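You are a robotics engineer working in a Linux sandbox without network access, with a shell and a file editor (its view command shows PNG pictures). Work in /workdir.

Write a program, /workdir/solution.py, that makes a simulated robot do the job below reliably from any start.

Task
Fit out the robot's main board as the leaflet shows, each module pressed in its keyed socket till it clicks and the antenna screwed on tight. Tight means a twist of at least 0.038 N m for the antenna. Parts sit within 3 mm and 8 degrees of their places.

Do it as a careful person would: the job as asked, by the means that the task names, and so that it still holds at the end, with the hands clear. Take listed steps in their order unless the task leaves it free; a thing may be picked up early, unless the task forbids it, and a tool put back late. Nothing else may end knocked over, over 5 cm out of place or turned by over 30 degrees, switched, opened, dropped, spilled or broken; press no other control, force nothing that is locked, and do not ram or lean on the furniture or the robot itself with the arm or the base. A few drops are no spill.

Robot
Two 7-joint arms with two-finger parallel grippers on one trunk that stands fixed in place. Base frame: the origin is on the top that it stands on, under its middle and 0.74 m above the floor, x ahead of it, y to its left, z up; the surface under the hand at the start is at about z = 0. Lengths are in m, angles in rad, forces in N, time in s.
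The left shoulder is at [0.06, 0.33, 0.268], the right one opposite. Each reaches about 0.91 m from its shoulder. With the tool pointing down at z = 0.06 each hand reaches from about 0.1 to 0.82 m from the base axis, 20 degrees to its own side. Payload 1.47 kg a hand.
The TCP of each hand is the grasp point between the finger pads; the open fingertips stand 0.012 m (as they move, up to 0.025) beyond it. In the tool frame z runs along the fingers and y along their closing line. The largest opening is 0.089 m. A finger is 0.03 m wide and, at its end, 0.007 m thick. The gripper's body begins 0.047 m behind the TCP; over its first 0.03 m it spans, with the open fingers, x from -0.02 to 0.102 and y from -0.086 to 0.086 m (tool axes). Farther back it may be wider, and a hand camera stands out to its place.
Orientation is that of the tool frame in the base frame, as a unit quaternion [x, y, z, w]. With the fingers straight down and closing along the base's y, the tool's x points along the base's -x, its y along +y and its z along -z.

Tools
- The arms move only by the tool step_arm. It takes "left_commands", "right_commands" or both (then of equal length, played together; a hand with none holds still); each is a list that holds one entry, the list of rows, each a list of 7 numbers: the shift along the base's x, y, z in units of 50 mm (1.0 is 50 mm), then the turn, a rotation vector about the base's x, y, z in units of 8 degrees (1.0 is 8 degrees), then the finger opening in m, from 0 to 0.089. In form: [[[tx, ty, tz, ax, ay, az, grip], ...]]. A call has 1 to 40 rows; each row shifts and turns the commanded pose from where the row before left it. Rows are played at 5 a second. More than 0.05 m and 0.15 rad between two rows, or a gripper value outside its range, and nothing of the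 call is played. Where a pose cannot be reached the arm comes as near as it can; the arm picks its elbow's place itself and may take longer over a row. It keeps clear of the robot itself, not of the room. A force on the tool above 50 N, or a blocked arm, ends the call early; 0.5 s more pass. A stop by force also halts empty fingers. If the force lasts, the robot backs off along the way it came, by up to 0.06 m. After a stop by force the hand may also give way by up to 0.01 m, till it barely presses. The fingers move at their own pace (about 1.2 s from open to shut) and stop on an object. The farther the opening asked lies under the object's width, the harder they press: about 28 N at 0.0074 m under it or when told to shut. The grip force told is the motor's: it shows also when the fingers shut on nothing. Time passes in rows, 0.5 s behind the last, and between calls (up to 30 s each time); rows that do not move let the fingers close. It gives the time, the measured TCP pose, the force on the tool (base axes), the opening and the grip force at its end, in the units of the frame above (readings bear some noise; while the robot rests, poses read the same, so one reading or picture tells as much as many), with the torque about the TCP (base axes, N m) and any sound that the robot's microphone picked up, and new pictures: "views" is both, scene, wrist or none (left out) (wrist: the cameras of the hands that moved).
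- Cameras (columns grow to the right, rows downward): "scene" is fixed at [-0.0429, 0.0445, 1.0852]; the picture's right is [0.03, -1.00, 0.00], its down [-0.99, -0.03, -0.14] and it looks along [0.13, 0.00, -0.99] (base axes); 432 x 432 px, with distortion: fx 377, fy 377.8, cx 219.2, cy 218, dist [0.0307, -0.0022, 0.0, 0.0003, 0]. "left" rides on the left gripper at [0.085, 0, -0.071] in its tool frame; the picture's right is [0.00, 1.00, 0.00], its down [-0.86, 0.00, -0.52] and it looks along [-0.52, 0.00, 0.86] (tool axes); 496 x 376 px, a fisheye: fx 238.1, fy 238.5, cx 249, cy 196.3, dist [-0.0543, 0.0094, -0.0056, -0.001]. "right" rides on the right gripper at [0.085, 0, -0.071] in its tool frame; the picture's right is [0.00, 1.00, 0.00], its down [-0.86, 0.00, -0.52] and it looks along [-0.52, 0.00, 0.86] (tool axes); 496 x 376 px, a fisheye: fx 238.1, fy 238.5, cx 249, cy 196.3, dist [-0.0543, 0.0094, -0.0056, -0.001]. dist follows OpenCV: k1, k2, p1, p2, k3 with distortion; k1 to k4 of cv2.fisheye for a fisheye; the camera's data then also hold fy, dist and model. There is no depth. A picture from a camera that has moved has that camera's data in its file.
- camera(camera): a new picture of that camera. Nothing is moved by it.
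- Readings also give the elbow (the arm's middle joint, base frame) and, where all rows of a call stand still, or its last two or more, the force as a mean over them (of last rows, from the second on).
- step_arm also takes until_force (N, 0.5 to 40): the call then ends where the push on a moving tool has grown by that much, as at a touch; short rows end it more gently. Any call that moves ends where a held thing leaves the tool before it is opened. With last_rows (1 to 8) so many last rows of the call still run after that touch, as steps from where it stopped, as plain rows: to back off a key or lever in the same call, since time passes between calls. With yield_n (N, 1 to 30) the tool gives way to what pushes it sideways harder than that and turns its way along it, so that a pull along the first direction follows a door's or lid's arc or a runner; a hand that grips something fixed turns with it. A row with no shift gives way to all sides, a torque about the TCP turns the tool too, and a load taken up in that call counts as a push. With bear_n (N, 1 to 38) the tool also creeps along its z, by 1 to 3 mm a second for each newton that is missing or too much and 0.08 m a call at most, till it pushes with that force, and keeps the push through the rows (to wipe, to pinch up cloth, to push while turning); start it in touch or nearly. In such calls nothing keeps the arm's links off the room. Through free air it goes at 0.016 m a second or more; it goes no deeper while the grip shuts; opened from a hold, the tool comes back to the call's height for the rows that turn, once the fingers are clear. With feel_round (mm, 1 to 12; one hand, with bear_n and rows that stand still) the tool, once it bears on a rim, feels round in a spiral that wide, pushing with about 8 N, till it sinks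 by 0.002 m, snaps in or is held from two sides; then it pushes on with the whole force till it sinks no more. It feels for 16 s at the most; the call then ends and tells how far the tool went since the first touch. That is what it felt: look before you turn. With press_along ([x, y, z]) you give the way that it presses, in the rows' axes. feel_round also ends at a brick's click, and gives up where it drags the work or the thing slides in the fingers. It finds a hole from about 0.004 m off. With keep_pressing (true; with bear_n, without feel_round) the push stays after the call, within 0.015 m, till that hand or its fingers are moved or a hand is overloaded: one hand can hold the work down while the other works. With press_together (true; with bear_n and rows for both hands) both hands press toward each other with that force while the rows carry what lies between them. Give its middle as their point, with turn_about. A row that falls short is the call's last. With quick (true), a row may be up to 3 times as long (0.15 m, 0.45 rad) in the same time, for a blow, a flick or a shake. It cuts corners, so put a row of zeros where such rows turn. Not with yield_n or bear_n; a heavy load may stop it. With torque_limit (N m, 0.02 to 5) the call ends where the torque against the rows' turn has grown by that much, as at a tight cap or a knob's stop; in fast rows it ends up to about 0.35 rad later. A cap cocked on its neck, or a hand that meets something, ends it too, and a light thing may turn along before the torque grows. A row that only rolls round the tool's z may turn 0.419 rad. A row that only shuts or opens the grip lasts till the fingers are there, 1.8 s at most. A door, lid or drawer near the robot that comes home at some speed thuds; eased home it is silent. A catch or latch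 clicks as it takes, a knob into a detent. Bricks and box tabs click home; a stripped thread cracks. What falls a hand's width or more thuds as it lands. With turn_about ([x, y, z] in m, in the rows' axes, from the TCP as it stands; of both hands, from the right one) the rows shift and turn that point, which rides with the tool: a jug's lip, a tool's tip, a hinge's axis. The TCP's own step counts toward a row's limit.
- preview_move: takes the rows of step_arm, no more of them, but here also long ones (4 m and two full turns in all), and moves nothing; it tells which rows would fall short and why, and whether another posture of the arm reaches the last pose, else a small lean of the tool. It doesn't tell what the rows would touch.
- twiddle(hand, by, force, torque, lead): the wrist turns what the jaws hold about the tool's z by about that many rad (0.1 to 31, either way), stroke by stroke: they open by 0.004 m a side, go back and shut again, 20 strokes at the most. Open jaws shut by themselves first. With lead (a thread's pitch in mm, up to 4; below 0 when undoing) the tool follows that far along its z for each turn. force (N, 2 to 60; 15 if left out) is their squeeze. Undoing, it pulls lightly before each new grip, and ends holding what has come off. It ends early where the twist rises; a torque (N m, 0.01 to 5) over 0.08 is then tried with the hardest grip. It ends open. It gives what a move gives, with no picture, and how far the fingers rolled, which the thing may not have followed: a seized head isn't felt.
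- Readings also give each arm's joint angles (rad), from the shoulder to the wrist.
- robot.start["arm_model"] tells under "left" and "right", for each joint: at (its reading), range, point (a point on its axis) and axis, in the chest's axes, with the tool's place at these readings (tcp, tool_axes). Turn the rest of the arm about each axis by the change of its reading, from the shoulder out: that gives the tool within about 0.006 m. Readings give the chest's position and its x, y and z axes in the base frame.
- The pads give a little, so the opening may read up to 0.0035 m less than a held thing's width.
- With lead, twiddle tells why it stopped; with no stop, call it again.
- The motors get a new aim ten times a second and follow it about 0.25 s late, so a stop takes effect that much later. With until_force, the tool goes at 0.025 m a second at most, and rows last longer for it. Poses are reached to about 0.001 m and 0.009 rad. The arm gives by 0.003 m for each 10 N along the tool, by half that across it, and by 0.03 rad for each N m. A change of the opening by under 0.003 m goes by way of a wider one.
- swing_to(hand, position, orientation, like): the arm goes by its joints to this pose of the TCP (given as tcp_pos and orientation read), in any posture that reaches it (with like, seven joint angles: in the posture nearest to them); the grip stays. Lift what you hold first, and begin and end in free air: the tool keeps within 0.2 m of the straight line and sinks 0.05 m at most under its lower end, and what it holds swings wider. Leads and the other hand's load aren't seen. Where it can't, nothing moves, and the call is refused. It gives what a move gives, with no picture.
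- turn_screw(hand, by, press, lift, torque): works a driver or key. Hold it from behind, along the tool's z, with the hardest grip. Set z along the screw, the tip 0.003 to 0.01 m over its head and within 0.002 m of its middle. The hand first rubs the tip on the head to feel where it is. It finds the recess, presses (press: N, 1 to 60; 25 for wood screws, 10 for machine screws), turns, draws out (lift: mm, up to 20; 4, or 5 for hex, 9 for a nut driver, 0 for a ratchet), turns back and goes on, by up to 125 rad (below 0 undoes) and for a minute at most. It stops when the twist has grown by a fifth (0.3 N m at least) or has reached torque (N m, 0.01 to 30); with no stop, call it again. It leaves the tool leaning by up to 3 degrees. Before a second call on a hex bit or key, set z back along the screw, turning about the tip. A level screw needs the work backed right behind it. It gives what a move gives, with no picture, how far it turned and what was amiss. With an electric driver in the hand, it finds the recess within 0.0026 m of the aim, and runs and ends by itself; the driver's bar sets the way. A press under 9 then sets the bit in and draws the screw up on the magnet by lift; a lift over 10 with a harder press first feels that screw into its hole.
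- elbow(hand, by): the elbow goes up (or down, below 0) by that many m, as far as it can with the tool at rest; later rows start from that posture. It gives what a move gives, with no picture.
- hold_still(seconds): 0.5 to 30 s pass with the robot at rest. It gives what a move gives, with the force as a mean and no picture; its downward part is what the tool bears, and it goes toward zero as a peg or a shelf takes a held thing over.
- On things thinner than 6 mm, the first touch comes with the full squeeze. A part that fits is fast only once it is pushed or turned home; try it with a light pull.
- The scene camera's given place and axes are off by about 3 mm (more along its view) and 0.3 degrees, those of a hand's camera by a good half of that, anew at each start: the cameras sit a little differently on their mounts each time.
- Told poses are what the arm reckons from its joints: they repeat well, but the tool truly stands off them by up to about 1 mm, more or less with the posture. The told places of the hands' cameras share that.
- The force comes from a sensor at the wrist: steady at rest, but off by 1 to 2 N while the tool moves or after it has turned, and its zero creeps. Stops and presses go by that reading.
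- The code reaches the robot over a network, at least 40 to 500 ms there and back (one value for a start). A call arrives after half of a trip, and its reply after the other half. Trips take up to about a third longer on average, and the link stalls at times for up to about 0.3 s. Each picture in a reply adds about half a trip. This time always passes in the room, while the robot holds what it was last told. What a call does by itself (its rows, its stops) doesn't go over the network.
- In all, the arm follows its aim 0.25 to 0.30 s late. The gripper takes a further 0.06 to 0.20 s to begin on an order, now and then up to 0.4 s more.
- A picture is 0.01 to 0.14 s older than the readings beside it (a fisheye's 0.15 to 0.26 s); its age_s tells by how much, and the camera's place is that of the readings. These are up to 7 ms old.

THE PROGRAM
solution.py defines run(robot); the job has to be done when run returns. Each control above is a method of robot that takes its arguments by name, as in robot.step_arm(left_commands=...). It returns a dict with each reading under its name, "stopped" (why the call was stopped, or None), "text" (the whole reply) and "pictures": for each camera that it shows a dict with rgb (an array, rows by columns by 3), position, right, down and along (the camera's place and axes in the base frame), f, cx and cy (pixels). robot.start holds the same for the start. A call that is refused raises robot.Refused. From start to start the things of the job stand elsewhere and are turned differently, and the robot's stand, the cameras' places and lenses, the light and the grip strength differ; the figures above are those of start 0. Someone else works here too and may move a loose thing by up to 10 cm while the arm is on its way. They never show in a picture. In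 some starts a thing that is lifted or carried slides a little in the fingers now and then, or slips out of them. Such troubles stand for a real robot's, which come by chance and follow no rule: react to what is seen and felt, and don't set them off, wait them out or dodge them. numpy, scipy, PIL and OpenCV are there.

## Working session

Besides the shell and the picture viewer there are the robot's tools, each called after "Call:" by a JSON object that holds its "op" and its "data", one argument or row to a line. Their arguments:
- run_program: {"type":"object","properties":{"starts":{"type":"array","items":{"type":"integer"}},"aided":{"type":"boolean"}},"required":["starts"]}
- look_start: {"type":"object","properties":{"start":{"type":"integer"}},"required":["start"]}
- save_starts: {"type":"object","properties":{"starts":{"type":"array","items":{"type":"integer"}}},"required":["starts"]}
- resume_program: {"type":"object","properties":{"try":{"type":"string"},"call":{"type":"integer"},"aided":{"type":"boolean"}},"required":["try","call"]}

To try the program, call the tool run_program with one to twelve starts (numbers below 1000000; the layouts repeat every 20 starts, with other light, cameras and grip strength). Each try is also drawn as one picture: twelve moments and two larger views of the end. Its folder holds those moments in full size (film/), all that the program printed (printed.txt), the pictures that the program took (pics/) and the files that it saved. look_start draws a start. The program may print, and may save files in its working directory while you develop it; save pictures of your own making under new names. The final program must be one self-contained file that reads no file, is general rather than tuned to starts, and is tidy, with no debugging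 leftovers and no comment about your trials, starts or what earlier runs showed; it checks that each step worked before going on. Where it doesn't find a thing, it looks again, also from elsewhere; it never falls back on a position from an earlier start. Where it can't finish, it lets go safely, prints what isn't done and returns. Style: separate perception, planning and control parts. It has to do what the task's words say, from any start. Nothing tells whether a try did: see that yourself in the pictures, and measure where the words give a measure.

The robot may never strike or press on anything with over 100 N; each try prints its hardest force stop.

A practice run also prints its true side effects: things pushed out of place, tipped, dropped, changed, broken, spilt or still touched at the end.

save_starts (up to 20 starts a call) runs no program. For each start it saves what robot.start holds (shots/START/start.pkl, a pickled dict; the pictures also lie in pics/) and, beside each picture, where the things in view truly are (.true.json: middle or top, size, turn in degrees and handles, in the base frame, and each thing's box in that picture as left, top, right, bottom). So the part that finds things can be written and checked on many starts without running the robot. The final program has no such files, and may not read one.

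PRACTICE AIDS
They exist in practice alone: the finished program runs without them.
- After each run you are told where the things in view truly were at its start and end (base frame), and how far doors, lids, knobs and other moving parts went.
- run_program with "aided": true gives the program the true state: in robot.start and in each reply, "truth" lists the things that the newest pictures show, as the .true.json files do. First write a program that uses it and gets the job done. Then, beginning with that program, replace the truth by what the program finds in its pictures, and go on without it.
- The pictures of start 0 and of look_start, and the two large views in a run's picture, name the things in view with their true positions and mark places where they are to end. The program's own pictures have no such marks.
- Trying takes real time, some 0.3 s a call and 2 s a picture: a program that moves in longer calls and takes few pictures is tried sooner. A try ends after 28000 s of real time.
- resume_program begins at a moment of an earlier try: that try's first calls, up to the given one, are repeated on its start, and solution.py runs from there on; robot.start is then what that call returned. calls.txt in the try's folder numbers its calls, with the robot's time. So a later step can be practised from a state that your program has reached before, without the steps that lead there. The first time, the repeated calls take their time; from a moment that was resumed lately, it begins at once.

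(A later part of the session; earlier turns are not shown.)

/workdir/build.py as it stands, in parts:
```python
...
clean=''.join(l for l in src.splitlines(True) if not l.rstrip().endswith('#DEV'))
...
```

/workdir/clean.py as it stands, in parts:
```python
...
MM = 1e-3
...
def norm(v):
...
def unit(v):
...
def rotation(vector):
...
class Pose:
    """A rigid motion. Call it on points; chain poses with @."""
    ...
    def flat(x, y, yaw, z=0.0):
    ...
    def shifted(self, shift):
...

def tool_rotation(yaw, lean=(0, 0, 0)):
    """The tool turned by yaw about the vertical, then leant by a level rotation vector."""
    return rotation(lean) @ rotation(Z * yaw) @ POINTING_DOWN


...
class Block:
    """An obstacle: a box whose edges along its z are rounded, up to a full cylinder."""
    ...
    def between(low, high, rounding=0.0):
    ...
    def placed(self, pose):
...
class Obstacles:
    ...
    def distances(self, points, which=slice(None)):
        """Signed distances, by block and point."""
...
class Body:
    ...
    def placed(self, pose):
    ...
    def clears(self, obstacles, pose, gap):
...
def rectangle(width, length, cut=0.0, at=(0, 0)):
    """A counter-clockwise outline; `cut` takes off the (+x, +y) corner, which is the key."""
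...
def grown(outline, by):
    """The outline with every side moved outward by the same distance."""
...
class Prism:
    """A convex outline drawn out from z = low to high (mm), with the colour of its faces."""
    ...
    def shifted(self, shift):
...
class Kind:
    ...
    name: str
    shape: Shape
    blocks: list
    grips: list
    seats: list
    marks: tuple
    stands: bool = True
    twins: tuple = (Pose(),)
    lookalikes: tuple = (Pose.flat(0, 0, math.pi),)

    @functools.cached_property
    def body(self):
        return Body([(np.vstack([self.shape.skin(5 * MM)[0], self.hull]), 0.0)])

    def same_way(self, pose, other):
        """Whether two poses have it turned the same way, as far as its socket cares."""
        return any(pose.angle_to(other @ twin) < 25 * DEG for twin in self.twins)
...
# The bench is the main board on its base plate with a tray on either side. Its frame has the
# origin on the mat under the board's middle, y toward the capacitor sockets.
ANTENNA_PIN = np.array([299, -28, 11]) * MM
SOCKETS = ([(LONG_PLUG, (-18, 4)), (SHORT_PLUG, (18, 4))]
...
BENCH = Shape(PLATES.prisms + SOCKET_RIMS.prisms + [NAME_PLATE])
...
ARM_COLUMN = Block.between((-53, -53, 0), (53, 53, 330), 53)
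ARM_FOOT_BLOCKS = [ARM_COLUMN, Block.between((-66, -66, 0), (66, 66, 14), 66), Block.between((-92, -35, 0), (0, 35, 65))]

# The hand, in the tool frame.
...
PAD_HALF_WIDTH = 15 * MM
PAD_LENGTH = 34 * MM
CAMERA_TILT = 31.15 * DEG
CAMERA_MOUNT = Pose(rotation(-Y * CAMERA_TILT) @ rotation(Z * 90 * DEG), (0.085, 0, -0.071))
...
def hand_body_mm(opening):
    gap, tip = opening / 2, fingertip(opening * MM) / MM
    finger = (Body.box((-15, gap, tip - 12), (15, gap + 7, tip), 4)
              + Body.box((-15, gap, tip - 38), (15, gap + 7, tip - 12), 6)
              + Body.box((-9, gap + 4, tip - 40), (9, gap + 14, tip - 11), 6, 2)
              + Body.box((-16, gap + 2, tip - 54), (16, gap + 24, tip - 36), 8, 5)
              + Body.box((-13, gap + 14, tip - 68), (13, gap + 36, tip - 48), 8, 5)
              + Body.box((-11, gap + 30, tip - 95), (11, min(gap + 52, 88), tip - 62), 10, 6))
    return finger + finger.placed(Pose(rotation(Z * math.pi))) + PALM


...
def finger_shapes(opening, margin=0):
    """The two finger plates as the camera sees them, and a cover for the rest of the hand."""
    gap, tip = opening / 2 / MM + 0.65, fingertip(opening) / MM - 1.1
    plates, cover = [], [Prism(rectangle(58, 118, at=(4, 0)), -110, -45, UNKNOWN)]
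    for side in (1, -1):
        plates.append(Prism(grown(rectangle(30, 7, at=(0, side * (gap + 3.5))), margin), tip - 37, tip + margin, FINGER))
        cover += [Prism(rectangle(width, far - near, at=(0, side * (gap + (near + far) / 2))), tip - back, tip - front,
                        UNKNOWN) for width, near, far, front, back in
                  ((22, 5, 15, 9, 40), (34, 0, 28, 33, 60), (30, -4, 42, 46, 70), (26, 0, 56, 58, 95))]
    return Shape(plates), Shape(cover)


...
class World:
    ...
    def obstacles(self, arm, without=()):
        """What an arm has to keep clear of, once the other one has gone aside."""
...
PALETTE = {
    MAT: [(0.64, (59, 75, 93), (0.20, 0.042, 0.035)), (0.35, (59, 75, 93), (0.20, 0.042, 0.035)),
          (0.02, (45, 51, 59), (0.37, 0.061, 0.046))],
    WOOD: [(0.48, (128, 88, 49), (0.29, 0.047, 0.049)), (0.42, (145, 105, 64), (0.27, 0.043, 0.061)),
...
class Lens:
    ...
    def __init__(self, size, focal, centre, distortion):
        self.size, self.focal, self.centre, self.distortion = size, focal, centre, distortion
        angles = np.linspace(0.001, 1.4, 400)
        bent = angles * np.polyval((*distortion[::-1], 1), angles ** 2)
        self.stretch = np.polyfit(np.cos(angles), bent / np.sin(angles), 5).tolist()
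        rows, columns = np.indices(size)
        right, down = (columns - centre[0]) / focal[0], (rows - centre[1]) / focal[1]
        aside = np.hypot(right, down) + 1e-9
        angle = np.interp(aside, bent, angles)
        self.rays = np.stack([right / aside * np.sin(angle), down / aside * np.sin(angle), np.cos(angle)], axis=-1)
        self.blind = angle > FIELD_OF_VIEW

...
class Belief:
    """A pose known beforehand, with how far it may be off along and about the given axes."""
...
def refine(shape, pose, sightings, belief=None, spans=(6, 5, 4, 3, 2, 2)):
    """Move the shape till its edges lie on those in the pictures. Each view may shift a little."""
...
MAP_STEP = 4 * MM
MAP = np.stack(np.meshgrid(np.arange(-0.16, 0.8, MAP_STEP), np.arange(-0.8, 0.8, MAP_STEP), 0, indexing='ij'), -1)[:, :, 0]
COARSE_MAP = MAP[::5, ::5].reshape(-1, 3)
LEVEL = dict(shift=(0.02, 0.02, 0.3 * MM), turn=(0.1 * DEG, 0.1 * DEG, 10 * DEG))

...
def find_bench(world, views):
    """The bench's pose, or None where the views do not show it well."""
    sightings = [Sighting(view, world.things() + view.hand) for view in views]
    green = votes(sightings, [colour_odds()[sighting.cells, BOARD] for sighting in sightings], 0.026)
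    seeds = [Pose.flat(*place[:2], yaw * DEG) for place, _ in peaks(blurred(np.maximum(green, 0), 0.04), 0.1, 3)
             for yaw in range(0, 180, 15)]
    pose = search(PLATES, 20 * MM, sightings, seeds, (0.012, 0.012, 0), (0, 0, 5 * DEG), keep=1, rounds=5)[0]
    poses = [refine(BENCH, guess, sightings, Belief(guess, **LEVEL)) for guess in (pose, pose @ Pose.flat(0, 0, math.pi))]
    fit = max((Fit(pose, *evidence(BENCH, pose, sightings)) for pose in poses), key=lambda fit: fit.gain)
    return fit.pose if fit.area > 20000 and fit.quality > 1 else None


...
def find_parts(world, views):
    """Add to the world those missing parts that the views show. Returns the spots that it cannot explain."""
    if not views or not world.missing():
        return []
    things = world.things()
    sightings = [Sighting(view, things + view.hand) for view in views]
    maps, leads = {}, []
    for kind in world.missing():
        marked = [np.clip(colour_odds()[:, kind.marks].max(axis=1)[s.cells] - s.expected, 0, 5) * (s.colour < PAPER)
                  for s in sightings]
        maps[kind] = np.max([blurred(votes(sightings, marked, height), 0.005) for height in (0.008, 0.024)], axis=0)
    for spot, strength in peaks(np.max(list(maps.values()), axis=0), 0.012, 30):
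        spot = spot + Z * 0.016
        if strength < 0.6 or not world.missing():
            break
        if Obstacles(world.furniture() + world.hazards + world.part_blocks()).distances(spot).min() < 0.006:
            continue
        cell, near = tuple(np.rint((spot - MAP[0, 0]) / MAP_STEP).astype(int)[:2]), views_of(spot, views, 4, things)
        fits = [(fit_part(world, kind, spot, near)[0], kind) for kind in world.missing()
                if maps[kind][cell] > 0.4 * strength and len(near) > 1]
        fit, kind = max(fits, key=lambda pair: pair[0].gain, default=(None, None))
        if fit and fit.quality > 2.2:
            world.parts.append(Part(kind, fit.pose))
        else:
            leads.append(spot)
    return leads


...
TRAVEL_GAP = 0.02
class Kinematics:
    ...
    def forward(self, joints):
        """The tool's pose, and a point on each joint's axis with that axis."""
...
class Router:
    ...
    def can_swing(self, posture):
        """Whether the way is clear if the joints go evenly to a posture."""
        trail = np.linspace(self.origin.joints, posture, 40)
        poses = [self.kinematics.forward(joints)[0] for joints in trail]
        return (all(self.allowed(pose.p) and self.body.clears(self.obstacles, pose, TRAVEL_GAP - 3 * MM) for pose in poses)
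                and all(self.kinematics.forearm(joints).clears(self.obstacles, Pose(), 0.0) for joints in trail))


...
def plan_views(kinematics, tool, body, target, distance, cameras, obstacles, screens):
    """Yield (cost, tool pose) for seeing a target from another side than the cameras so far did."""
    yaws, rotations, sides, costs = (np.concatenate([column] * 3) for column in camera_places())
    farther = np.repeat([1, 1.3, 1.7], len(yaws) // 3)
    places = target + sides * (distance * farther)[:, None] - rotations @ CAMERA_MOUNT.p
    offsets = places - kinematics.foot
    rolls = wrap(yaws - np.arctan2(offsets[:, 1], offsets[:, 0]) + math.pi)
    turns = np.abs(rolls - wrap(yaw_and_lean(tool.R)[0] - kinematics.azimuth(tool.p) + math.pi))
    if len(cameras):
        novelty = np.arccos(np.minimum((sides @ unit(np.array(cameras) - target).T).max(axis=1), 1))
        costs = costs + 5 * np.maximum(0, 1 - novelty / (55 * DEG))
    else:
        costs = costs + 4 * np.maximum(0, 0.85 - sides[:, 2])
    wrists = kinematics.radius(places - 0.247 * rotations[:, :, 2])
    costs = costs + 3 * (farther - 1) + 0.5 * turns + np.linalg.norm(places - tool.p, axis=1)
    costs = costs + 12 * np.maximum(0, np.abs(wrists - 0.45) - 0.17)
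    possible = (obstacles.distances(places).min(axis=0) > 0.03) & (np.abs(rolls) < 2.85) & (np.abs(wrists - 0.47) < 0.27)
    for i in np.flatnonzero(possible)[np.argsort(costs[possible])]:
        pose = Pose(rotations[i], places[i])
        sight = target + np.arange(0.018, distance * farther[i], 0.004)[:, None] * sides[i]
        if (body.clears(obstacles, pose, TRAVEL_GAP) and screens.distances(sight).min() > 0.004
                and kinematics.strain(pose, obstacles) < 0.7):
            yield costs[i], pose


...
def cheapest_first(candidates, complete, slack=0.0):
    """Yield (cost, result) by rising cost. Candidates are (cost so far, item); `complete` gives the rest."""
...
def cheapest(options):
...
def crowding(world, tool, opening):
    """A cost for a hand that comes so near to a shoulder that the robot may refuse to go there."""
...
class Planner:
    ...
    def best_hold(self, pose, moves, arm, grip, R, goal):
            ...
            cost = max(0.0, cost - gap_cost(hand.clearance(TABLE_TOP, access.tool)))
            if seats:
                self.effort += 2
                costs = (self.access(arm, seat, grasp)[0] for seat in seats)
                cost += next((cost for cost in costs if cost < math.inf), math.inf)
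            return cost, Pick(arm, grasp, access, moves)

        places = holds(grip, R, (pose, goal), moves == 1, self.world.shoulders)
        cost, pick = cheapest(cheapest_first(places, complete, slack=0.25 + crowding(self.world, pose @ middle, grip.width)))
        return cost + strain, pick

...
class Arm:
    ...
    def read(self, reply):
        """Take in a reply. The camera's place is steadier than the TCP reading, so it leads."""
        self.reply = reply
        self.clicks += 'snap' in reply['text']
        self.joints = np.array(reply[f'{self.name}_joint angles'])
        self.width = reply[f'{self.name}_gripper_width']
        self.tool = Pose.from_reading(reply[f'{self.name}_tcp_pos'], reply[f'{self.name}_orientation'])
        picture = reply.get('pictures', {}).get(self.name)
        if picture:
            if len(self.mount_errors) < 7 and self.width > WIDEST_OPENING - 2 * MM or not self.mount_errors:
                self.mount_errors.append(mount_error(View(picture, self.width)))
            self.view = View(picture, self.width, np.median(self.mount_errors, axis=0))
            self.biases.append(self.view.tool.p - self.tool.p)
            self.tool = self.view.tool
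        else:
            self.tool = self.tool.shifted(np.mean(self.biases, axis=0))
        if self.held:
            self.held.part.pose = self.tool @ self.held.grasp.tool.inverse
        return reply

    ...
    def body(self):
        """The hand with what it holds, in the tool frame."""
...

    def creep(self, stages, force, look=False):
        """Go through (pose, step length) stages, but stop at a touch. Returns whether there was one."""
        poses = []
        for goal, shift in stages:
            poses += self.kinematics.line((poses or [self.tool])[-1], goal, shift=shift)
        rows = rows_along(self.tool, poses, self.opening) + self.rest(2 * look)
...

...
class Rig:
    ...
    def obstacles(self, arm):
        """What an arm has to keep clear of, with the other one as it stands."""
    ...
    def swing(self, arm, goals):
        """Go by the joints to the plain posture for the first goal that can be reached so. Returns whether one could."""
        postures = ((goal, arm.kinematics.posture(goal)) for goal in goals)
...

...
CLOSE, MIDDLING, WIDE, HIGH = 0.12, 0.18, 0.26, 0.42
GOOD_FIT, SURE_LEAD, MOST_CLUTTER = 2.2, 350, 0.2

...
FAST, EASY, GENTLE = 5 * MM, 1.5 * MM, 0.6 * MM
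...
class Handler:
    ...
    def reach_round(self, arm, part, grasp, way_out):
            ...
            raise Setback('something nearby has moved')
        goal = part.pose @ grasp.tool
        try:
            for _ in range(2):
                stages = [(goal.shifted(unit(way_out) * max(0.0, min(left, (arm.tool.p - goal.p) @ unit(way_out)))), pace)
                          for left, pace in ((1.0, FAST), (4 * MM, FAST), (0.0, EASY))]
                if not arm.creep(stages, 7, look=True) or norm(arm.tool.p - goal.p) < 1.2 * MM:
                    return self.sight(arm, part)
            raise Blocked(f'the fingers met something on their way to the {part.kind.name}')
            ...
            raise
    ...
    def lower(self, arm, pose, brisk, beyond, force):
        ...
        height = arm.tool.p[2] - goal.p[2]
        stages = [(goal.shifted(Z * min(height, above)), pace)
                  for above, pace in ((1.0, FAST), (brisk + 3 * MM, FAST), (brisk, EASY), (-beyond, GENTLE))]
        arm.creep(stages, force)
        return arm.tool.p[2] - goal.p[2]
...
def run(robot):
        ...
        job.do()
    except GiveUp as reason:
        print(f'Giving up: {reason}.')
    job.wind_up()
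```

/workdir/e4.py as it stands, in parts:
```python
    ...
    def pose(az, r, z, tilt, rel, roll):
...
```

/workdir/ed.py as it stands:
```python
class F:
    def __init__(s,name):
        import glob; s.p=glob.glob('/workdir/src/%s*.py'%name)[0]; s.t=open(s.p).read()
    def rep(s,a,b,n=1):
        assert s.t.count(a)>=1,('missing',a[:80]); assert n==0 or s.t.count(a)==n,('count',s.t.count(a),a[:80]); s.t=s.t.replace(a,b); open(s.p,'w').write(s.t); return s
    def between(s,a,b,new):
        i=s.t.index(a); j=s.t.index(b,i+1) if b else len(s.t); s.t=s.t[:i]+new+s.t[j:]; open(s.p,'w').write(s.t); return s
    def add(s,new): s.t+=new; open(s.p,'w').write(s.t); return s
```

```bash
cd /workdir; python3 - <<'E'
from ed import F
F('20').rep("ARM_FOOT_BLOCKS = [ARM_COLUMN, Block.between((-66, -66, 0), (66, 66, 14), 66), Block.between((-92, -35, 0), (0, 35, 65))]",
"ARM_FOOT_BLOCKS = [ARM_COLUMN, Block.between((-66, -66, 0), (66, 66, 14), 66),\n                   Block.between((-92, -35, 0), (0, 35, 65))]"
).rep("        plates.append(Prism(grown(rectangle(30, 7, at=(0, side * (gap + 3.5))), margin), tip - 37, tip + margin, FINGER))",
"        outline = grown(rectangle(30, 7, at=(0, side * (gap + 3.5))), margin)\n        plates.append(Prism(outline, tip - 37, tip + margin, FINGER))"
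).rep("PAD_LENGTH = 34 * MM\n","WRIST_LENGTH = 0.247\n"
).rep("# origin on the mat under the board's middle, y toward the capacitor sockets.\n","# origin on the mat under the board's middle, y toward the capacitor sockets. One tray has a\n# pin for the antenna to stand on.\n")
F('28').rep("""    MAT: [(0.64, (59, 75, 93), (0.20, 0.042, 0.035)), (0.35, (59, 75, 93), (0.20, 0.042, 0.035)),
          (0.02, (45, 51, 59), (0.37, 0.061, 0.046))],""","""    MAT: [(0.99, (59, 75, 93), (0.20, 0.042, 0.035)), (0.02, (45, 51, 59), (0.37, 0.061, 0.046))],""")
F('30').rep("self.size, self.focal, self.centre, self.distortion = size, focal, centre, distortion","self.size, self.focal, self.centre = size, focal, centre\n        self.distortion = distortion #DEV")
F('34').rep("MAP = np.stack(np.meshgrid(np.arange(-0.16, 0.8, MAP_STEP), np.arange(-0.8, 0.8, MAP_STEP), 0, indexing='ij'), -1)[:, :, 0]",
"MAP = np.dstack(np.meshgrid(np.arange(-0.16, 0.8, MAP_STEP), np.arange(-0.8, 0.8, MAP_STEP), 0, indexing='ij'))"
).rep("    poses = [refine(BENCH, guess, sightings, Belief(guess, **LEVEL)) for guess in (pose, pose @ Pose.flat(0, 0, math.pi))]",
"    poses = [refine(BENCH, guess, sightings, Belief(guess, **LEVEL)) for guess in (pose, pose @ HALF_TURN)]"
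).rep("LEVEL = dict(","GOOD_FIT = 2.2\nLEVEL = dict(").rep("fit.quality > 2.2:","fit.quality > GOOD_FIT:")
F('78').rep("GOOD_FIT, SURE_LEAD, MOST_CLUTTER = 2.2, 350, 0.2","SURE_LEAD, MOST_CLUTTER = 350, 0.2")
F('20').rep("Pose.flat(0, 0, math.pi)","HALF_TURN",0).rep("finger.placed(Pose(rotation(Z * math.pi)))","finger.placed(HALF_TURN)")
F('10').rep("def tool_rotation(yaw","HALF_TURN = Pose.flat(0, 0, math.pi)\n\n\ndef tool_rotation(yaw")
F('50').rep("""        poses = [self.kinematics.forward(joints)[0] for joints in trail]
        return (all(self.allowed(pose.p) and self.body.clears(self.obstacles, pose, TRAVEL_GAP - 3 * MM) for pose in poses)
""","""        poses, gap = [self.kinematics.forward(joints)[0] for joints in trail], TRAVEL_GAP - 3 * MM
        return (all(self.allowed(pose.p) and self.body.clears(self.obstacles, pose, gap) for pose in poses)
""").rep("    possible = (obstacles.distances(places).min(axis=0) > 0.03) & (np.abs(rolls) < 2.85) & (np.abs(wrists - 0.47) < 0.27)",
"    possible = (np.abs(rolls) < 2.85) & (np.abs(wrists - 0.47) < 0.27)\n    possible &= obstacles.distances(places).min(axis=0) > 0.03"
).rep("0.247","WRIST_LENGTH",0)
F('55').rep("        cost, pick = cheapest(cheapest_first(places, complete, slack=0.25 + crowding(self.world, pose @ middle, grip.width)))",
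"        slack = 0.25 + crowding(self.world, pose @ middle, grip.width)\n        cost, pick = cheapest(cheapest_first(places, complete, slack))")
F('70').rep("        self.reply = reply\n","        self.reply = reply #DEV\n")
F('75').rep('"""Go by the joints to the plain posture for the first goal that can be reached so. Returns whether one could."""','"""Go by the joints to the plain posture for the first goal that allows it. Returns whether one did."""')
F('80').rep("""        goal = part.pose @ grasp.tool
        try:
            for _ in range(2):
                stages = [(goal.shifted(unit(way_out) * max(0.0, min(left, (arm.tool.p - goal.p) @ unit(way_out)))), pace)
                          for left, pace in ((1.0, FAST), (4 * MM, FAST), (0.0, EASY))]
                if not arm.creep(stages, 7, look=True) or norm(arm.tool.p - goal.p) < 1.2 * MM:
""","""        goal, way = part.pose @ grasp.tool, unit(way_out)
        try:
            for _ in range(2):
                distance = max(0.0, (arm.tool.p - goal.p) @ way)
                legs = [(goal.shifted(way * min(left, distance)), pace)
                        for left, pace in ((distance, FAST), (4 * MM, FAST), (0.0, EASY))]
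                if not arm.creep(legs, 7, look=True) or norm(arm.tool.p - goal.p) < 1.2 * MM:
""").rep("""        stages = [(goal.shifted(Z * min(height, above)), pace)
                  for above, pace in ((1.0, FAST), (brisk + 3 * MM, FAST), (brisk, EASY), (-beyond, GENTLE))]
        arm.creep(stages, force)""","""        legs = [(goal.shifted(Z * min(height, above)), pace)
                for above, pace in ((height, FAST), (brisk + 3 * MM, FAST), (brisk, EASY), (-beyond, GENTLE))]
        arm.creep(legs, force)""")
F('70').rep('''    def creep(self, stages, force, look=False):
        """Go through (pose, step length) stages, but stop at a touch. Returns whether there was one."""
        poses = []
        for goal, shift in stages:''','''    def creep(self, legs, force, look=False):
        """Go along (end pose, step length) legs, but stop at a touch. Returns whether there was one."""
        poses = []
        for goal, shift in legs:''')
F('90').rep("""    except GiveUp as reason:
        print(f'Giving up: {reason}.')
""","""    except GiveUp as reason:
        print(f'Giving up: {reason}.')
    except Exception as error:
        traceback.print_exc() #DEV
        if isinstance(error, TimeoutError): raise #DEV
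        print(f'Giving up after an error: {error!r}.')
""")
E
python3 build.py; python3 unused.py; python3 -c "
import clean, numpy as np
print(clean.MAP.shape, clean.MAP[0,0], clean.MAP[1,2], clean.MAP.dtype)"; sed -n 80,100p devwrap.py
```

```text
2807 lines
once: ['__add__', '__call__', '__matmul__', 'numpy', 'run']
attr never loaded: []
undefined: set()
long: []
(240, 400, 3) [-0.16 -0.8   0.  ] [-0.156 -0.792  0.   ] float64
        _shared = shared
        globals()['shared'] = lambda: {**{k: v for k, v in _shared().items() if k != ('class', 'Job_')}, ('class', 'Job'): real}
    try: plain_run(proxy)
    except TimeoutError: print('DEV CAP')
    except Exception: traceback.print_exc(file=Dev.out); traceback.print_exc()
    print('sim %.0f real %.0f cpu %.0f calls %d' % (Dev.t, time.time() - Dev.t0, time.process_time(), Dev.calls))
```

```bash
cd /workdir; python3 build.py final; ls STOP 2>/dev/null; grep -n "open(\|trace\|#DEV\|checkpoint" solution.py | head; (nohup sh -c 'while true; do echo $(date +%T) $(free -m | sed -n 2p) ; sleep 60; done' > mem.log 2>&1 &)
```

```text
2807 lines
52:    angle = math.atan2(norm(sine), (np.trace(R) - 1) / 2)
```

Call:
{"op": "run_program", "data": {
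  "starts": [100,101,102,103,104,105,106,107]
}}

```text
start 100: the program ran to its end; ended at 1052 s after 354 calls; force stops 0; side effects: none; picture: runs/041_start100/film.png
truly, at the start (base frame, m): gyro module middle [0.034, 0.185, 0.008], turned -126.0 degrees; processor board middle [0.229, -0.395, 0.013], turned -40.0 degrees; fuse middle [0.076, 0.093, 0.014], turned 81.0 degrees; fuse middle [0.418, 0.024, 0.014], turned -80.0 degrees; relay middle [0.119, -0.186, 0.014], turned -47.0 degrees; capacitor middle [0.411, -0.086, 0.023], turned -96.0 degrees; capacitor middle [0.12, -0.033, 0.023], turned -165.0 degrees; driver card middle [0.151, 0.139, 0.021], turned -119.0 degrees; driver card middle [0.289, 0.334, 0.025], turned 107.0 degrees; driver card middle [0.289, 0.123, 0.008], turned -90.0 degrees; driver card middle [0.381, 0.114, 0.021], turned 87.0 degrees; radio module middle [0.254, -0.116, 0.014], turned -44.0 degrees; antenna middle [0.252, -0.299, 0.038], turned -90.0 degrees; leaflet middle [0.548, 0.122, 0.133], turned -87.0 degrees
truly, at the end (base frame, m): processor board middle [0.284, 0.0, 0.04], turned -90.0 degrees; fuse middle [0.22, 0.037, 0.041], turned -90.0 degrees; fuse middle [0.22, 0.0, 0.04], turned 90.0 degrees; relay middle [0.222, -0.036, 0.041], turned -91.0 degrees; capacitor middle [0.344, 0.024, 0.05], turned -90.0 degrees; capacitor middle [0.344, -0.024, 0.05], turned -91.0 degrees; driver card middle [0.255, 0.063, 0.048], turned -90.0 degrees; driver card middle [0.305, -0.065, 0.048], turned -90.0 degrees; driver card middle [0.255, -0.064, 0.047], turned -90.0 degrees; driver card middle [0.305, 0.064, 0.047], turned -90.0 degrees; radio module middle [0.292, 0.0, 0.06], turned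 -93.0 degrees; antenna middle [0.292, 0.0, 0.094], turned -136.0 degrees
The gyro module is in its place.
The processor board is in its place.
The relay is in its place.
The fuse is in its place.
The fuse is in its place.
The capacitor is in its place.
The capacitor is in its place.
The driver card is in its place.
The driver card is in its place.
The driver card is in its place.
The driver card is in its place.
The radio module is in its place.
The antenna is in its place.
The main board is fitted out.

start 101: the program ran to its end; ended at 1130 s after 414 calls; force stops 0; side effects: none; picture: runs/041_start101/film.png
truly, at the start (base frame, m): gyro module middle [0.291, -0.188, 0.012], turned -61.0 degrees; processor board middle [0.446, -0.181, 0.013], turned -140.0 degrees; fuse middle [0.428, 0.112, 0.004], turned 29.0 degrees; fuse middle [0.468, 0.285, 0.014], turned -42.0 degrees; relay middle [0.278, -0.436, 0.014], turned -101.0 degrees; capacitor middle [0.134, -0.166, 0.023], turned -178.0 degrees; capacitor middle [0.557, -0.229, 0.023], turned 63.0 degrees; driver card middle [0.228, 0.252, 0.006], turned -26.0 degrees; driver card middle [0.251, 0.176, 0.025], turned -13.0 degrees; driver card middle [0.359, 0.065, 0.021], turned -117.0 degrees; driver card middle [0.314, 0.07, 0.023], turned 17.0 degrees; radio module middle [0.202, -0.237, 0.011], turned -99.0 degrees; antenna middle [0.302, -0.349, 0.038], turned -90.0 degrees; leaflet middle [0.617, 0.039, 0.133], turned -85.0 degrees
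truly, at the end (base frame, m): processor board middle [0.334, -0.05, 0.04], turned -90.0 degrees; fuse middle [0.27, -0.013, 0.041], turned 91.0 degrees; fuse middle [0.27, -0.05, 0.041], turned 90.0 degrees; relay middle [0.272, -0.086, 0.041], turned -90.0 degrees; capacitor middle [0.394, -0.026, 0.05], turned -89.0 degrees; capacitor middle [0.394, -0.074, 0.05], turned -89.0 degrees; driver card middle [0.305, -0.115, 0.048], turned -90.0 degrees; driver card middle [0.355, -0.115, 0.048], turned -90.0 degrees; driver card middle [0.355, 0.013, 0.048], turned -90.0 degrees; driver card middle [0.305, 0.014, 0.047], turned -89.0 degrees; radio module middle [0.342, -0.05, 0.06], turned -92.0 degrees; antenna middle [0.341, -0.05, 0.095], turned 16.0 degrees
The gyro module is in its place.
The processor board is in its place.
The relay is in its place.
The fuse is in its place.
The fuse is in its place.
The capacitor is in its place.
The capacitor is in its place.
The driver card is in its place.
The driver card is in its place.
The driver card is in its place.
Setback: the driver card has slipped out of the fingers.
Setback: the driver card has slid in the fingers.
The driver card is in its place.
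The radio module is in its place.
The antenna is in its place.
The main board is fitted out.

start 102: the program ran to its end; ended at 1810 s after 624 calls; force stops 0; side effects: none; picture: runs/041_start102/film.png
truly, at the start (base frame, m): gyro module middle [0.016, 0.108, 0.008], turned 66.0 degrees; processor board middle [0.324, -0.277, 0.015], turned 178.0 degrees; fuse middle [0.109, 0.19, 0.004], turned -97.0 degrees; fuse middle [0.168, 0.112, 0.014], turned 154.0 degrees; relay middle [0.173, -0.406, 0.014], turned -113.0 degrees; capacitor middle [0.026, -0.248, 0.023], turned -25.0 degrees; capacitor middle [0.354, -0.128, 0.023], turned -73.0 degrees; driver card middle [0.228, 0.12, 0.011], turned 84.0 degrees; driver card middle [0.352, 0.355, 0.021], turned 170.0 degrees; driver card middle [0.084, 0.005, 0.021], turned 37.0 degrees; driver card middle [0.081, 0.166, 0.021], turned -136.0 degrees; radio module middle [0.218, -0.413, 0.013], turned -167.0 degrees; antenna middle [0.202, -0.299, 0.038], turned -90.0 degrees; leaflet middle [0.495, 0.014, 0.133], turned -91.0 degrees
truly, at the end (base frame, m): processor board middle [0.234, 0.0, 0.04], turned -90.0 degrees; fuse middle [0.17, 0.036, 0.04], turned -91.0 degrees; fuse middle [0.17, 0.001, 0.041], turned -88.0 degrees; relay middle [0.172, -0.036, 0.041], turned -90.0 degrees; capacitor middle [0.294, -0.024, 0.05], turned -89.0 degrees; capacitor middle [0.294, 0.024, 0.05], turned -90.0 degrees; driver card middle [0.205, 0.064, 0.047], turned -90.0 degrees; driver card middle [0.205, -0.064, 0.047], turned -89.0 degrees; driver card middle [0.254, 0.064, 0.048], turned -90.0 degrees; driver card middle [0.254, -0.064, 0.048], turned -90.0 degrees; radio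 module middle [0.242, 0.0, 0.06], turned -90.0 degrees; antenna middle [0.206, -0.048, 0.032], turned 104.0 degrees
The gyro module is in its place.
The processor board is in its place.
Setback: the relay is not as it was seen before.
The relay is in its place.
The fuse is in its place.
The fuse is in its place.
The capacitor is in its place.
The capacitor is in its place.
The driver card is in its place.
The driver card is in its place.
The driver card is in its place.
The driver card is in its place.
The radio module is in its place.
Setback: the antenna is not in its place.
Setback: there is no way to take hold of the antenna.
Setback: there is no way to take hold of the antenna.
Setback: there is no way to take hold of the antenna.
Setback: there is no way to take hold of the antenna.
Setback: there is no way to take hold of the antenna.
Setback: there is no way to take hold of the antenna.
Setback: there is no way to take hold of the antenna.
Setback: there is no way to take hold of the antenna.
Setback: there is no way to take hold of the antenna.
Setback: there is no way to take hold of the antenna.
Setback: there is no way to take hold of the antenna.
Setback: there is no way to take hold of the antenna.
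Setback: there is no way to take hold of the antenna.
Setback: there is no way to take hold of the antenna.
Setback: there is no way to take hold of the antenna.
Setback: there is no way to take hold of the antenna.
Setback: there is no way to take hold of the antenna.
Setback: there is no way to take hold of the antenna.
Setback: there is no way to take hold of the antenna.
Setback: there is no way to take hold of the antenna.
Giving up: too many tries at the same step.
Not done: 1 x antenna, tightening the antenna.

start 103: the program ran to its end; ended at 973 s after 339 calls; force stops 0; side effects: none; picture: runs/041_start103/film.png
truly, at the start (base frame, m): gyro module middle [0.209, -0.117, 0.008], turned 124.0 degrees; processor board middle [0.214, -0.438, 0.013], turned 107.0 degrees; fuse middle [0.366, 0.06, 0.007], turned 179.0 degrees; fuse middle [0.47, 0.118, 0.014], turned 94.0 degrees; relay middle [0.21, -0.248, 0.014], turned 33.0 degrees; capacitor middle [0.319, 0.069, 0.023], turned 135.0 degrees; capacitor middle [0.476, -0.245, 0.023], turned 142.0 degrees; driver card middle [0.079, 0.149, 0.021], turned -86.0 degrees; driver card middle [0.441, 0.301, 0.021], turned 111.0 degrees; driver card middle [0.45, 0.238, 0.021], turned 146.0 degrees; driver card middle [0.161, 0.042, 0.021], turned -147.0 degrees; radio module middle [0.161, -0.037, 0.013], turned -175.0 degrees; antenna middle [0.302, -0.349, 0.038], turned -90.0 degrees; leaflet middle [0.627, 0.016, 0.133], turned -86.0 degrees
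truly, at the end (base frame, m): processor board middle [0.334, -0.05, 0.04], turned -90.0 degrees; fuse middle [0.27, -0.013, 0.041], turned 88.0 degrees; fuse middle [0.269, -0.05, 0.04], turned -90.0 degrees; relay middle [0.272, -0.086, 0.041], turned -90.0 degrees; capacitor middle [0.394, -0.026, 0.05], turned -87.0 degrees; capacitor middle [0.394, -0.074, 0.05], turned -90.0 degrees; driver card middle [0.355, -0.114, 0.047], turned -90.0 degrees; driver card middle [0.305, -0.114, 0.047], turned -89.0 degrees; driver card middle [0.306, 0.013, 0.048], turned -90.0 degrees; driver card middle [0.355, 0.014, 0.047], turned -90.0 degrees; radio module middle [0.342, -0.05, 0.06], turned -92.0 degrees; antenna middle [0.342, -0.05, 0.095], turned -83.0 degrees
The gyro module is in its place.
The processor board is in its place.
The relay is in its place.
The fuse is in its place.
The fuse is in its place.
The capacitor is in its place.
The capacitor is in its place.
The driver card is in its place.
The driver card is in its place.
The driver card is in its place.
The driver card is in its place.
The radio module is in its place.
The antenna is in its place.
The main board is fitted out.

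start 104: the program ran to its end; ended at 1090 s after 401 calls; force stops 0; side effects: none; picture: runs/041_start104/film.png
truly, at the start (base frame, m): gyro module middle [0.22, 0.033, 0.008], turned 40.0 degrees; processor board middle [0.312, -0.673, 0.013], turned 126.0 degrees; fuse middle [0.384, -0.132, 0.004], turned 9.0 degrees; fuse middle [0.121, 0.005, 0.014], turned 107.0 degrees; relay middle [0.162, -0.239, 0.014], turned 78.0 degrees; capacitor middle [0.37, -0.369, 0.023], turned 52.0 degrees; capacitor middle [0.125, -0.584, 0.023], turned -85.0 degrees; driver card middle [0.226, -0.04, 0.021], turned 81.0 degrees; driver card middle [0.477, -0.068, 0.021], turned 44.0 degrees; driver card middle [0.541, 0.013, 0.021], turned 12.0 degrees; driver card middle [0.142, -0.182, 0.021], turned -150.0 degrees; radio module middle [0.187, -0.358, 0.013], turned -94.0 degrees; antenna middle [0.302, -0.549, 0.038], turned -90.0 degrees; leaflet middle [0.628, -0.266, 0.133], turned -85.0 degrees
truly, at the end (base frame, m): processor board middle [0.334, -0.25, 0.04], turned -90.0 degrees; fuse middle [0.27, -0.213, 0.041], turned -91.0 degrees; fuse middle [0.27, -0.249, 0.042], turned -92.0 degrees; relay middle [0.272, -0.286, 0.041], turned -90.0 degrees; capacitor middle [0.394, -0.226, 0.05], turned -89.0 degrees; capacitor middle [0.394, -0.274, 0.05], turned -89.0 degrees; driver card middle [0.305, -0.313, 0.048], turned -90.0 degrees; driver card middle [0.305, -0.186, 0.048], turned -90.0 degrees; driver card middle [0.355, -0.314, 0.048], turned -90.0 degrees; driver card middle [0.356, -0.187, 0.048], turned -89.0 degrees; radio module middle [0.342, -0.25, 0.06], turned -92.0 degrees; antenna middle [0.342, -0.249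, 0.095], turned 146.0 degrees
The gyro module is in its place.
The processor board is in its place.
The relay is in its place.
The fuse is in its place.
Setback: the fuse has slipped out of the fingers.
The fuse is in its place.
The capacitor is in its place.
The capacitor is in its place.
The driver card is in its place.
The driver card is in its place.
The driver card is in its place.
The driver card is in its place.
The radio module is in its place.
The antenna is in its place.
The main board is fitted out.

start 105: the program ran to its end; ended at 888 s after 312 calls; force stops 0; side effects: none; picture: runs/041_start105/film.png
truly, at the start (base frame, m): gyro module middle [0.227, -0.169, 0.008], turned -62.0 degrees; processor board middle [0.17, -0.36, 0.013], turned 67.0 degrees; fuse middle [0.124, 0.196, 0.014], turned -70.0 degrees; fuse middle [0.408, 0.182, 0.014], turned -12.0 degrees; relay middle [0.425, -0.243, 0.014], turned 64.0 degrees; capacitor middle [0.299, -0.449, 0.023], turned 101.0 degrees; capacitor middle [0.238, -0.489, 0.023], turned -70.0 degrees; driver card middle [0.411, 0.282, 0.021], turned -97.0 degrees; driver card middle [0.091, -0.003, 0.021], turned 45.0 degrees; driver card middle [0.275, 0.077, 0.021], turned 94.0 degrees; driver card middle [0.324, 0.331, 0.021], turned -58.0 degrees; radio module middle [0.36, -0.467, 0.013], turned 94.0 degrees; antenna middle [0.252, -0.349, 0.038], turned -90.0 degrees; leaflet middle [0.569, 0.016, 0.133], turned -85.0 degrees
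truly, at the end (base frame, m): processor board middle [0.284, -0.05, 0.04], turned -90.0 degrees; fuse middle [0.221, -0.05, 0.04], turned 90.0 degrees; fuse middle [0.22, -0.014, 0.04], turned -90.0 degrees; relay middle [0.222, -0.086, 0.041], turned -90.0 degrees; capacitor middle [0.344, -0.026, 0.05], turned -88.0 degrees; capacitor middle [0.344, -0.074, 0.05], turned -90.0 degrees; driver card middle [0.255, -0.114, 0.047], turned -90.0 degrees; driver card middle [0.305, -0.114, 0.048], turned -90.0 degrees; driver card middle [0.305, 0.015, 0.048], turned -90.0 degrees; driver card middle [0.255, 0.014, 0.047], turned -90.0 degrees; radio module middle [0.292, -0.05, 0.06], turned -92.0 degrees; antenna middle [0.291, -0.05, 0.095], turned 0.0 degrees
The gyro module is in its place.
The processor board is in its place.
The relay is in its place.
The fuse is in its place.
The fuse is in its place.
The capacitor is in its place.
The capacitor is in its place.
The driver card is in its place.
The driver card is in its place.
The driver card is in its place.
The driver card is in its place.
The radio module is in its place.
The antenna is in its place.
The main board is fitted out.

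start 106: the program ran to its end; ended at 1338 s after 494 calls; force stops 0; side effects: none; picture: runs/041_start106/film.png
truly, at the start (base frame, m): gyro module middle [0.5, 0.219, 0.008], turned 159.0 degrees; processor board middle [0.164, -0.257, 0.013], turned -126.0 degrees; fuse middle [0.43, 0.214, 0.004], turned 92.0 degrees; fuse middle [0.481, 0.302, 0.014], turned -21.0 degrees; relay middle [0.479, -0.184, 0.014], turned -171.0 degrees; capacitor middle [0.195, -0.003, 0.012], turned 56.0 degrees; capacitor middle [0.283, -0.435, 0.023], turned 94.0 degrees; driver card middle [0.144, 0.203, 0.021], turned 137.0 degrees; driver card middle [0.163, 0.294, 0.021], turned -87.0 degrees; driver card middle [0.218, 0.102, 0.021], turned 157.0 degrees; driver card middle [0.205, 0.245, 0.021], turned 20.0 degrees; radio module middle [0.462, -0.096, 0.013], turned 115.0 degrees; antenna middle [0.302, -0.349, 0.038], turned -90.0 degrees; leaflet middle [0.634, -0.051, 0.133], turned -95.0 degrees
truly, at the end (base frame, m): processor board middle [0.334, -0.05, 0.04], turned -90.0 degrees; fuse middle [0.27, -0.014, 0.041], turned -89.0 degrees; fuse middle [0.27, -0.05, 0.04], turned -90.0 degrees; relay middle [0.272, -0.086, 0.041], turned -91.0 degrees; capacitor middle [0.394, -0.074, 0.05], turned -89.0 degrees; capacitor middle [0.394, -0.026, 0.05], turned -94.0 degrees; driver card middle [0.305, 0.015, 0.047], turned -89.0 degrees; driver card middle [0.305, -0.114, 0.047], turned -90.0 degrees; driver card middle [0.354, 0.014, 0.048], turned -90.0 degrees; driver card middle [0.355, -0.114, 0.048], turned -90.0 degrees; radio module middle [0.342, -0.05, 0.06], turned -92.0 degrees; antenna middle [0.342, -0.05, 0.094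], turned -127.0 degrees
The gyro module is in its place.
The processor board is in its place.
The relay is in its place.
The fuse is in its place.
The fuse is in its place.
The capacitor is in its place.
The capacitor is in its place.
Setback: the driver card has slipped out of the fingers.
Setback: the driver card has slipped out of the fingers.
Setback: the driver card does not go into its socket.
Setback: the driver card has slid in the fingers.
Setback: the driver card does not go into its socket.
Setback: the driver card has slid in the fingers.
The driver card is in its place.
The driver card is in its place.
The driver card is in its place.
The driver card is in its place.
The radio module is in its place.
The antenna is in its place.
The main board is fitted out.

start 107: the program ran to its end; ended at 1139 s after 393 calls; force stops 1, the hardest at 50 N; side effects: none; picture: runs/041_start107/film.png
truly, at the start (base frame, m): gyro module middle [0.186, 0.08, 0.008], turned -141.0 degrees; processor board middle [0.342, -0.474, 0.013], turned -76.0 degrees; fuse middle [0.23, 0.32, 0.014], turned -12.0 degrees; fuse middle [0.311, 0.058, 0.014], turned -171.0 degrees; relay middle [0.431, -0.265, 0.011], turned -92.0 degrees; capacitor middle [0.179, -0.126, 0.023], turned 56.0 degrees; capacitor middle [0.464, -0.103, 0.023], turned 165.0 degrees; driver card middle [0.089, 0.132, 0.021], turned 49.0 degrees; driver card middle [0.434, 0.217, 0.006], turned -177.0 degrees; driver card middle [0.457, 0.327, 0.021], turned -113.0 degrees; driver card middle [0.462, 0.193, 0.021], turned 122.0 degrees; radio module middle [0.336, -0.163, 0.011], turned 73.0 degrees; antenna middle [0.302, -0.349, 0.038], turned -90.0 degrees; leaflet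 middle [0.61, 0.019, 0.133], turned -90.0 degrees
truly, at the end (base frame, m): processor board middle [0.334, -0.05, 0.04], turned -90.0 degrees; fuse middle [0.271, -0.014, 0.041], turned 90.0 degrees; capacitor middle [0.394, -0.026, 0.05], turned -89.0 degrees; driver card middle [0.356, -0.115, 0.048], turned -89.0 degrees; driver card middle [0.306, 0.014, 0.048], turned -90.0 degrees; driver card middle [0.305, -0.113, 0.048], turned -90.0 degrees; driver card middle [0.355, 0.015, 0.048], turned -90.0 degrees; radio module middle [0.342, -0.05, 0.06], turned -93.0 degrees; antenna middle [0.342, -0.05, 0.094], turned 34.0 degrees
The gyro module is in its place.
The processor board is in its place.
The relay is in its place.
The fuse is in its place.
The fuse is in its place.
The capacitor is in its place.
The capacitor is in its place.
The driver card is in its place.
The driver card is in its place.
The driver card is in its place.
Setback: the driver card has slipped out of the fingers.
Setback: the driver card has slipped out of the fingers.
The driver card is in its place.
The radio module is in its place.
The antenna is in its place.
The main board is fitted out.
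```

```bash
cd /workdir; cp solution.py final_v1.py; tail -3 mem.log; sort -k4 -n mem.log | tail -1; ls runs/041_start102 runs/041_start102/pics | head -30; ls runs/041_start102/pics | wc -l; grep -n "twiddle" runs/041_start102/calls.txt | head; head -c 1500 runs/041_start102/calls.txt
```

```text
16:15:15 Mem: 3984 370 3645 13 185 3614
16:16:15 Mem: 3984 354 3662 13 183 3629
16:17:15 Mem: 3984 334 3698 13 151 3650
15:54:14 Mem: 3984 2482 1323 13 426 1501
runs/041_start102:
calls.txt
film
film.png
pics
printed.txt
solution.py

runs/041_start102/pics:
000_left.json
000_left.png
000_right.json
000_right.png
000_scene.json
000_scene.png
001_left.json
001_left.png
002_right.json
002_right.png
016_right.json
016_right.png
018_right.json
018_right.png
024_left.json
024_left.png
029_left.json
029_left.png
031_left.json
031_left.png
033_left.json
488
1 2.1 s step_arm
2 3.9 s step_arm
3 4.2 s preview_move
4 8.3 s step_arm
5 10.4 s swing_to
6 10.4 s preview_move
7 11.6 s step_arm
8 11.7 s preview_move
9 13.1 s step_arm
10 19.3 s swing_to
11 19.4 s preview_move
12 28.0 s step_arm
13 30.0 s step_arm
14 30.3 s preview_move
15 32.3 s step_arm
16 32.6 s preview_move
17 37.6 s step_arm
18 39.8 s swing_to
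19 39.8 s preview_move
20 43.0 s step_arm
21 50.9 s swing_to
22 51.0 s preview_move
23 53.4 s step_arm
24 53.7 s preview_move
25 55.5 s step_arm
26 55.9 s preview_move
27 57.9 s step_arm
28 58.1 s preview_move
29 60.7 s step_arm
30 61.1 s preview_move
31 63.1 s step_arm
32 63.2 s preview_move
33 65.2 s step_arm
34 65.3 s preview_move
35 67.1 s step_arm
36 67.2 s preview_move
37 69.0 s step_arm
38 99.0 s preview_move
39 102.1 s step_arm
40 102.2 s preview_move
41 105.7 s step_arm
42 107.5 s swing_to
43 107.7 s preview_move
44 111.8 s step_arm
45 116.3 s preview_move
46 122.7 s step_arm
47 122.9 s preview_move
48 130.2 s step_arm
49 130.6 s preview_move
50 138.4 s step_arm
51 143.1 s swing_to
52 143.2 s preview_move
53 144.6 s step_arm
54 145.0 s preview_move
55 152.9 s step_arm
56 155.3 s preview_move
57 155.4 s preview_move
58 155.5 s preview_move
59 155.6 s preview_move
60 155.6 s preview_move
61 156.0 s preview_move
62 156.2 s preview_move
63 157.3 s preview_move
64 157.5 s preview_move
65 158.7 s preview_move
66 159.0 s preview_move
67 159.2 s preview_move
68 159.3 s preview_move
69 159.5 s preview_move
70 159.7 s preview_move
```

View /workdir/runs/041_start102/film.png

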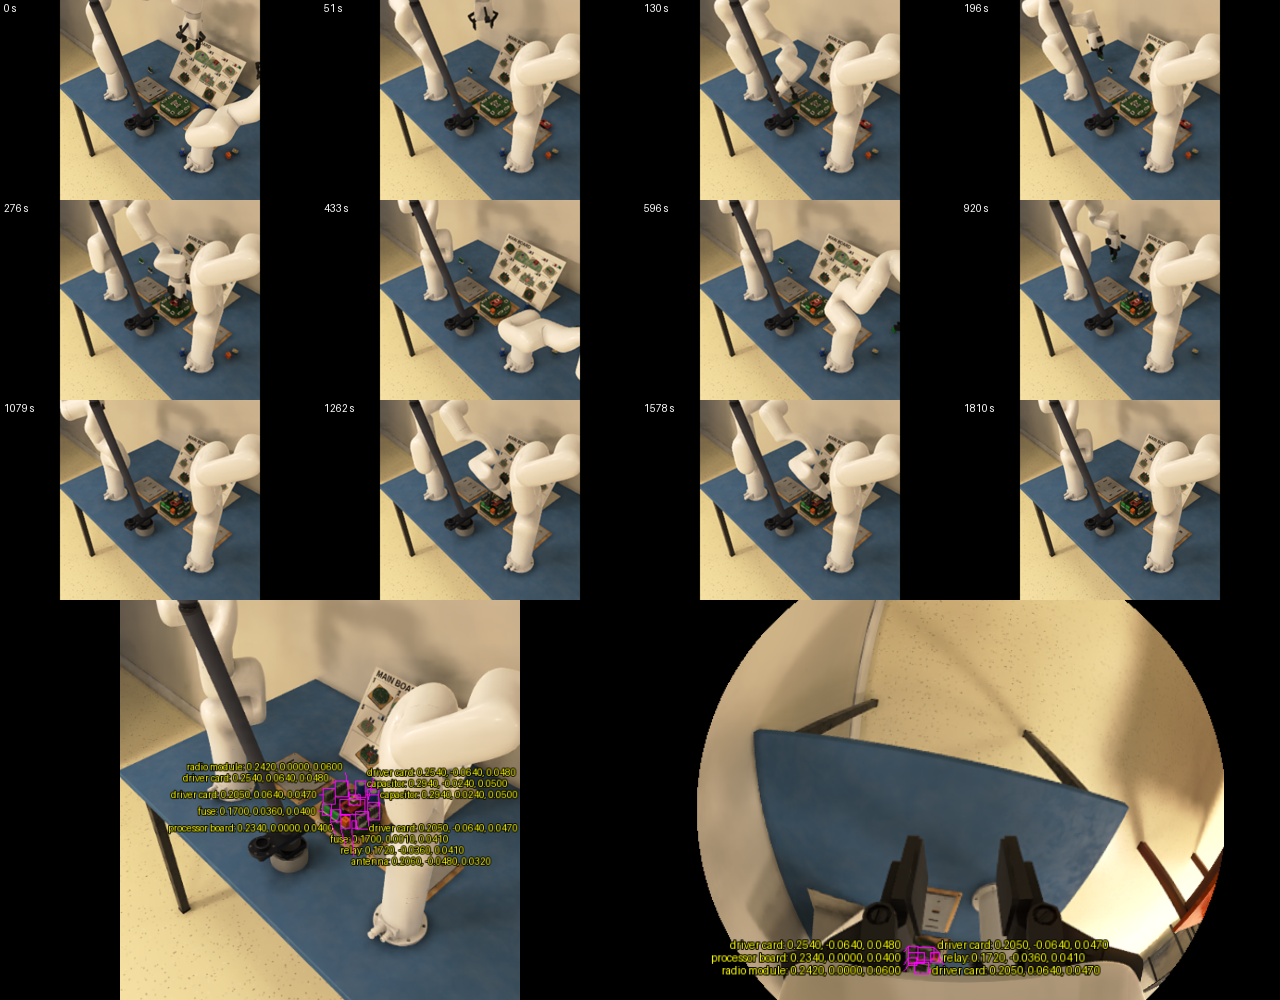

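```bash
cd /workdir; cat pic.py; awk '$2>1090 && $2<1260 && $4!="preview_move"' runs/041_start102/calls.txt | tr '\n' ';'; ls runs/041_start102/pics | grep png | awk -F_ '$1>405 && $1<470' | tr '\n' ' '
```

```text
"""python3 pic.py RUN call call ... : montage of the pictures taken at those calls (crop around the fingers with c)"""
import sys,re,glob
from mont import mont
run='runs/'+sys.argv[1]; args=sys.argv[2:]; crop=None; scale=1; cols=3
if args[0]=='c': crop=(148,150,348,310); scale=2; cols=4; args=args[1:]
calls=[int(l.split()[0]) for l in open(run+'/trace.txt') if ' PIC' in l and '  . ' in l]
files=sorted([f for f in glob.glob(run+'/pics/*.png') if not f.split('/')[-1].startswith('000') and 'scene' not in f],key=lambda f:int(f.split('/')[-1].split('_')[0]))
files=files[len(files)-len(calls):] if len(files)>len(calls) else files
pick=[files[min(range(len(calls)),key=lambda i:abs(calls[i]-int(a)))] for a in args]
print(pick); mont(pick,'v/a.png',scale,min(cols,len(pick)),crop)
485 1094.2 s step_arm;486 1104.1 s step_arm;487 1106.3 s step_arm;488 1108.7 s swing_to;490 1114.7 s step_arm;492 1117.2 s step_arm;493 1119.0 s swing_to;495 1122.5 s step_arm;497 1125.7 s step_arm;498 1129.7 s swing_to;500 1138.6 s step_arm;502 1143.7 s step_arm;504 1145.4 s step_arm;506 1149.3 s step_arm;508 1151.0 s step_arm;510 1157.0 s step_arm;511 1159.1 s swing_to;513 1163.0 s step_arm;515 1183.9 s step_arm;516 1186.7 s step_arm;517 1189.0 s swing_to;519 1193.2 s step_arm;521 1194.9 s step_arm;523 1199.4 s step_arm;525 1201.9 s step_arm;527 1229.2 s step_arm;529 1236.9 s step_arm;407_left.png 409_left.png 410_left.png 412_left.png 414_left.png 419_left.png 421_left.png 423_left.png 426_left.png 427_left.png 429_left.png 431_left.png 436_left.png 441_left.png 443_left.png 445_left.png 446_left.png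 448_left.png 450_left.png 453_left.png 455_left.png 458_left.png 460_left.png 462_left.png 464_left.png 466_left.png 
```

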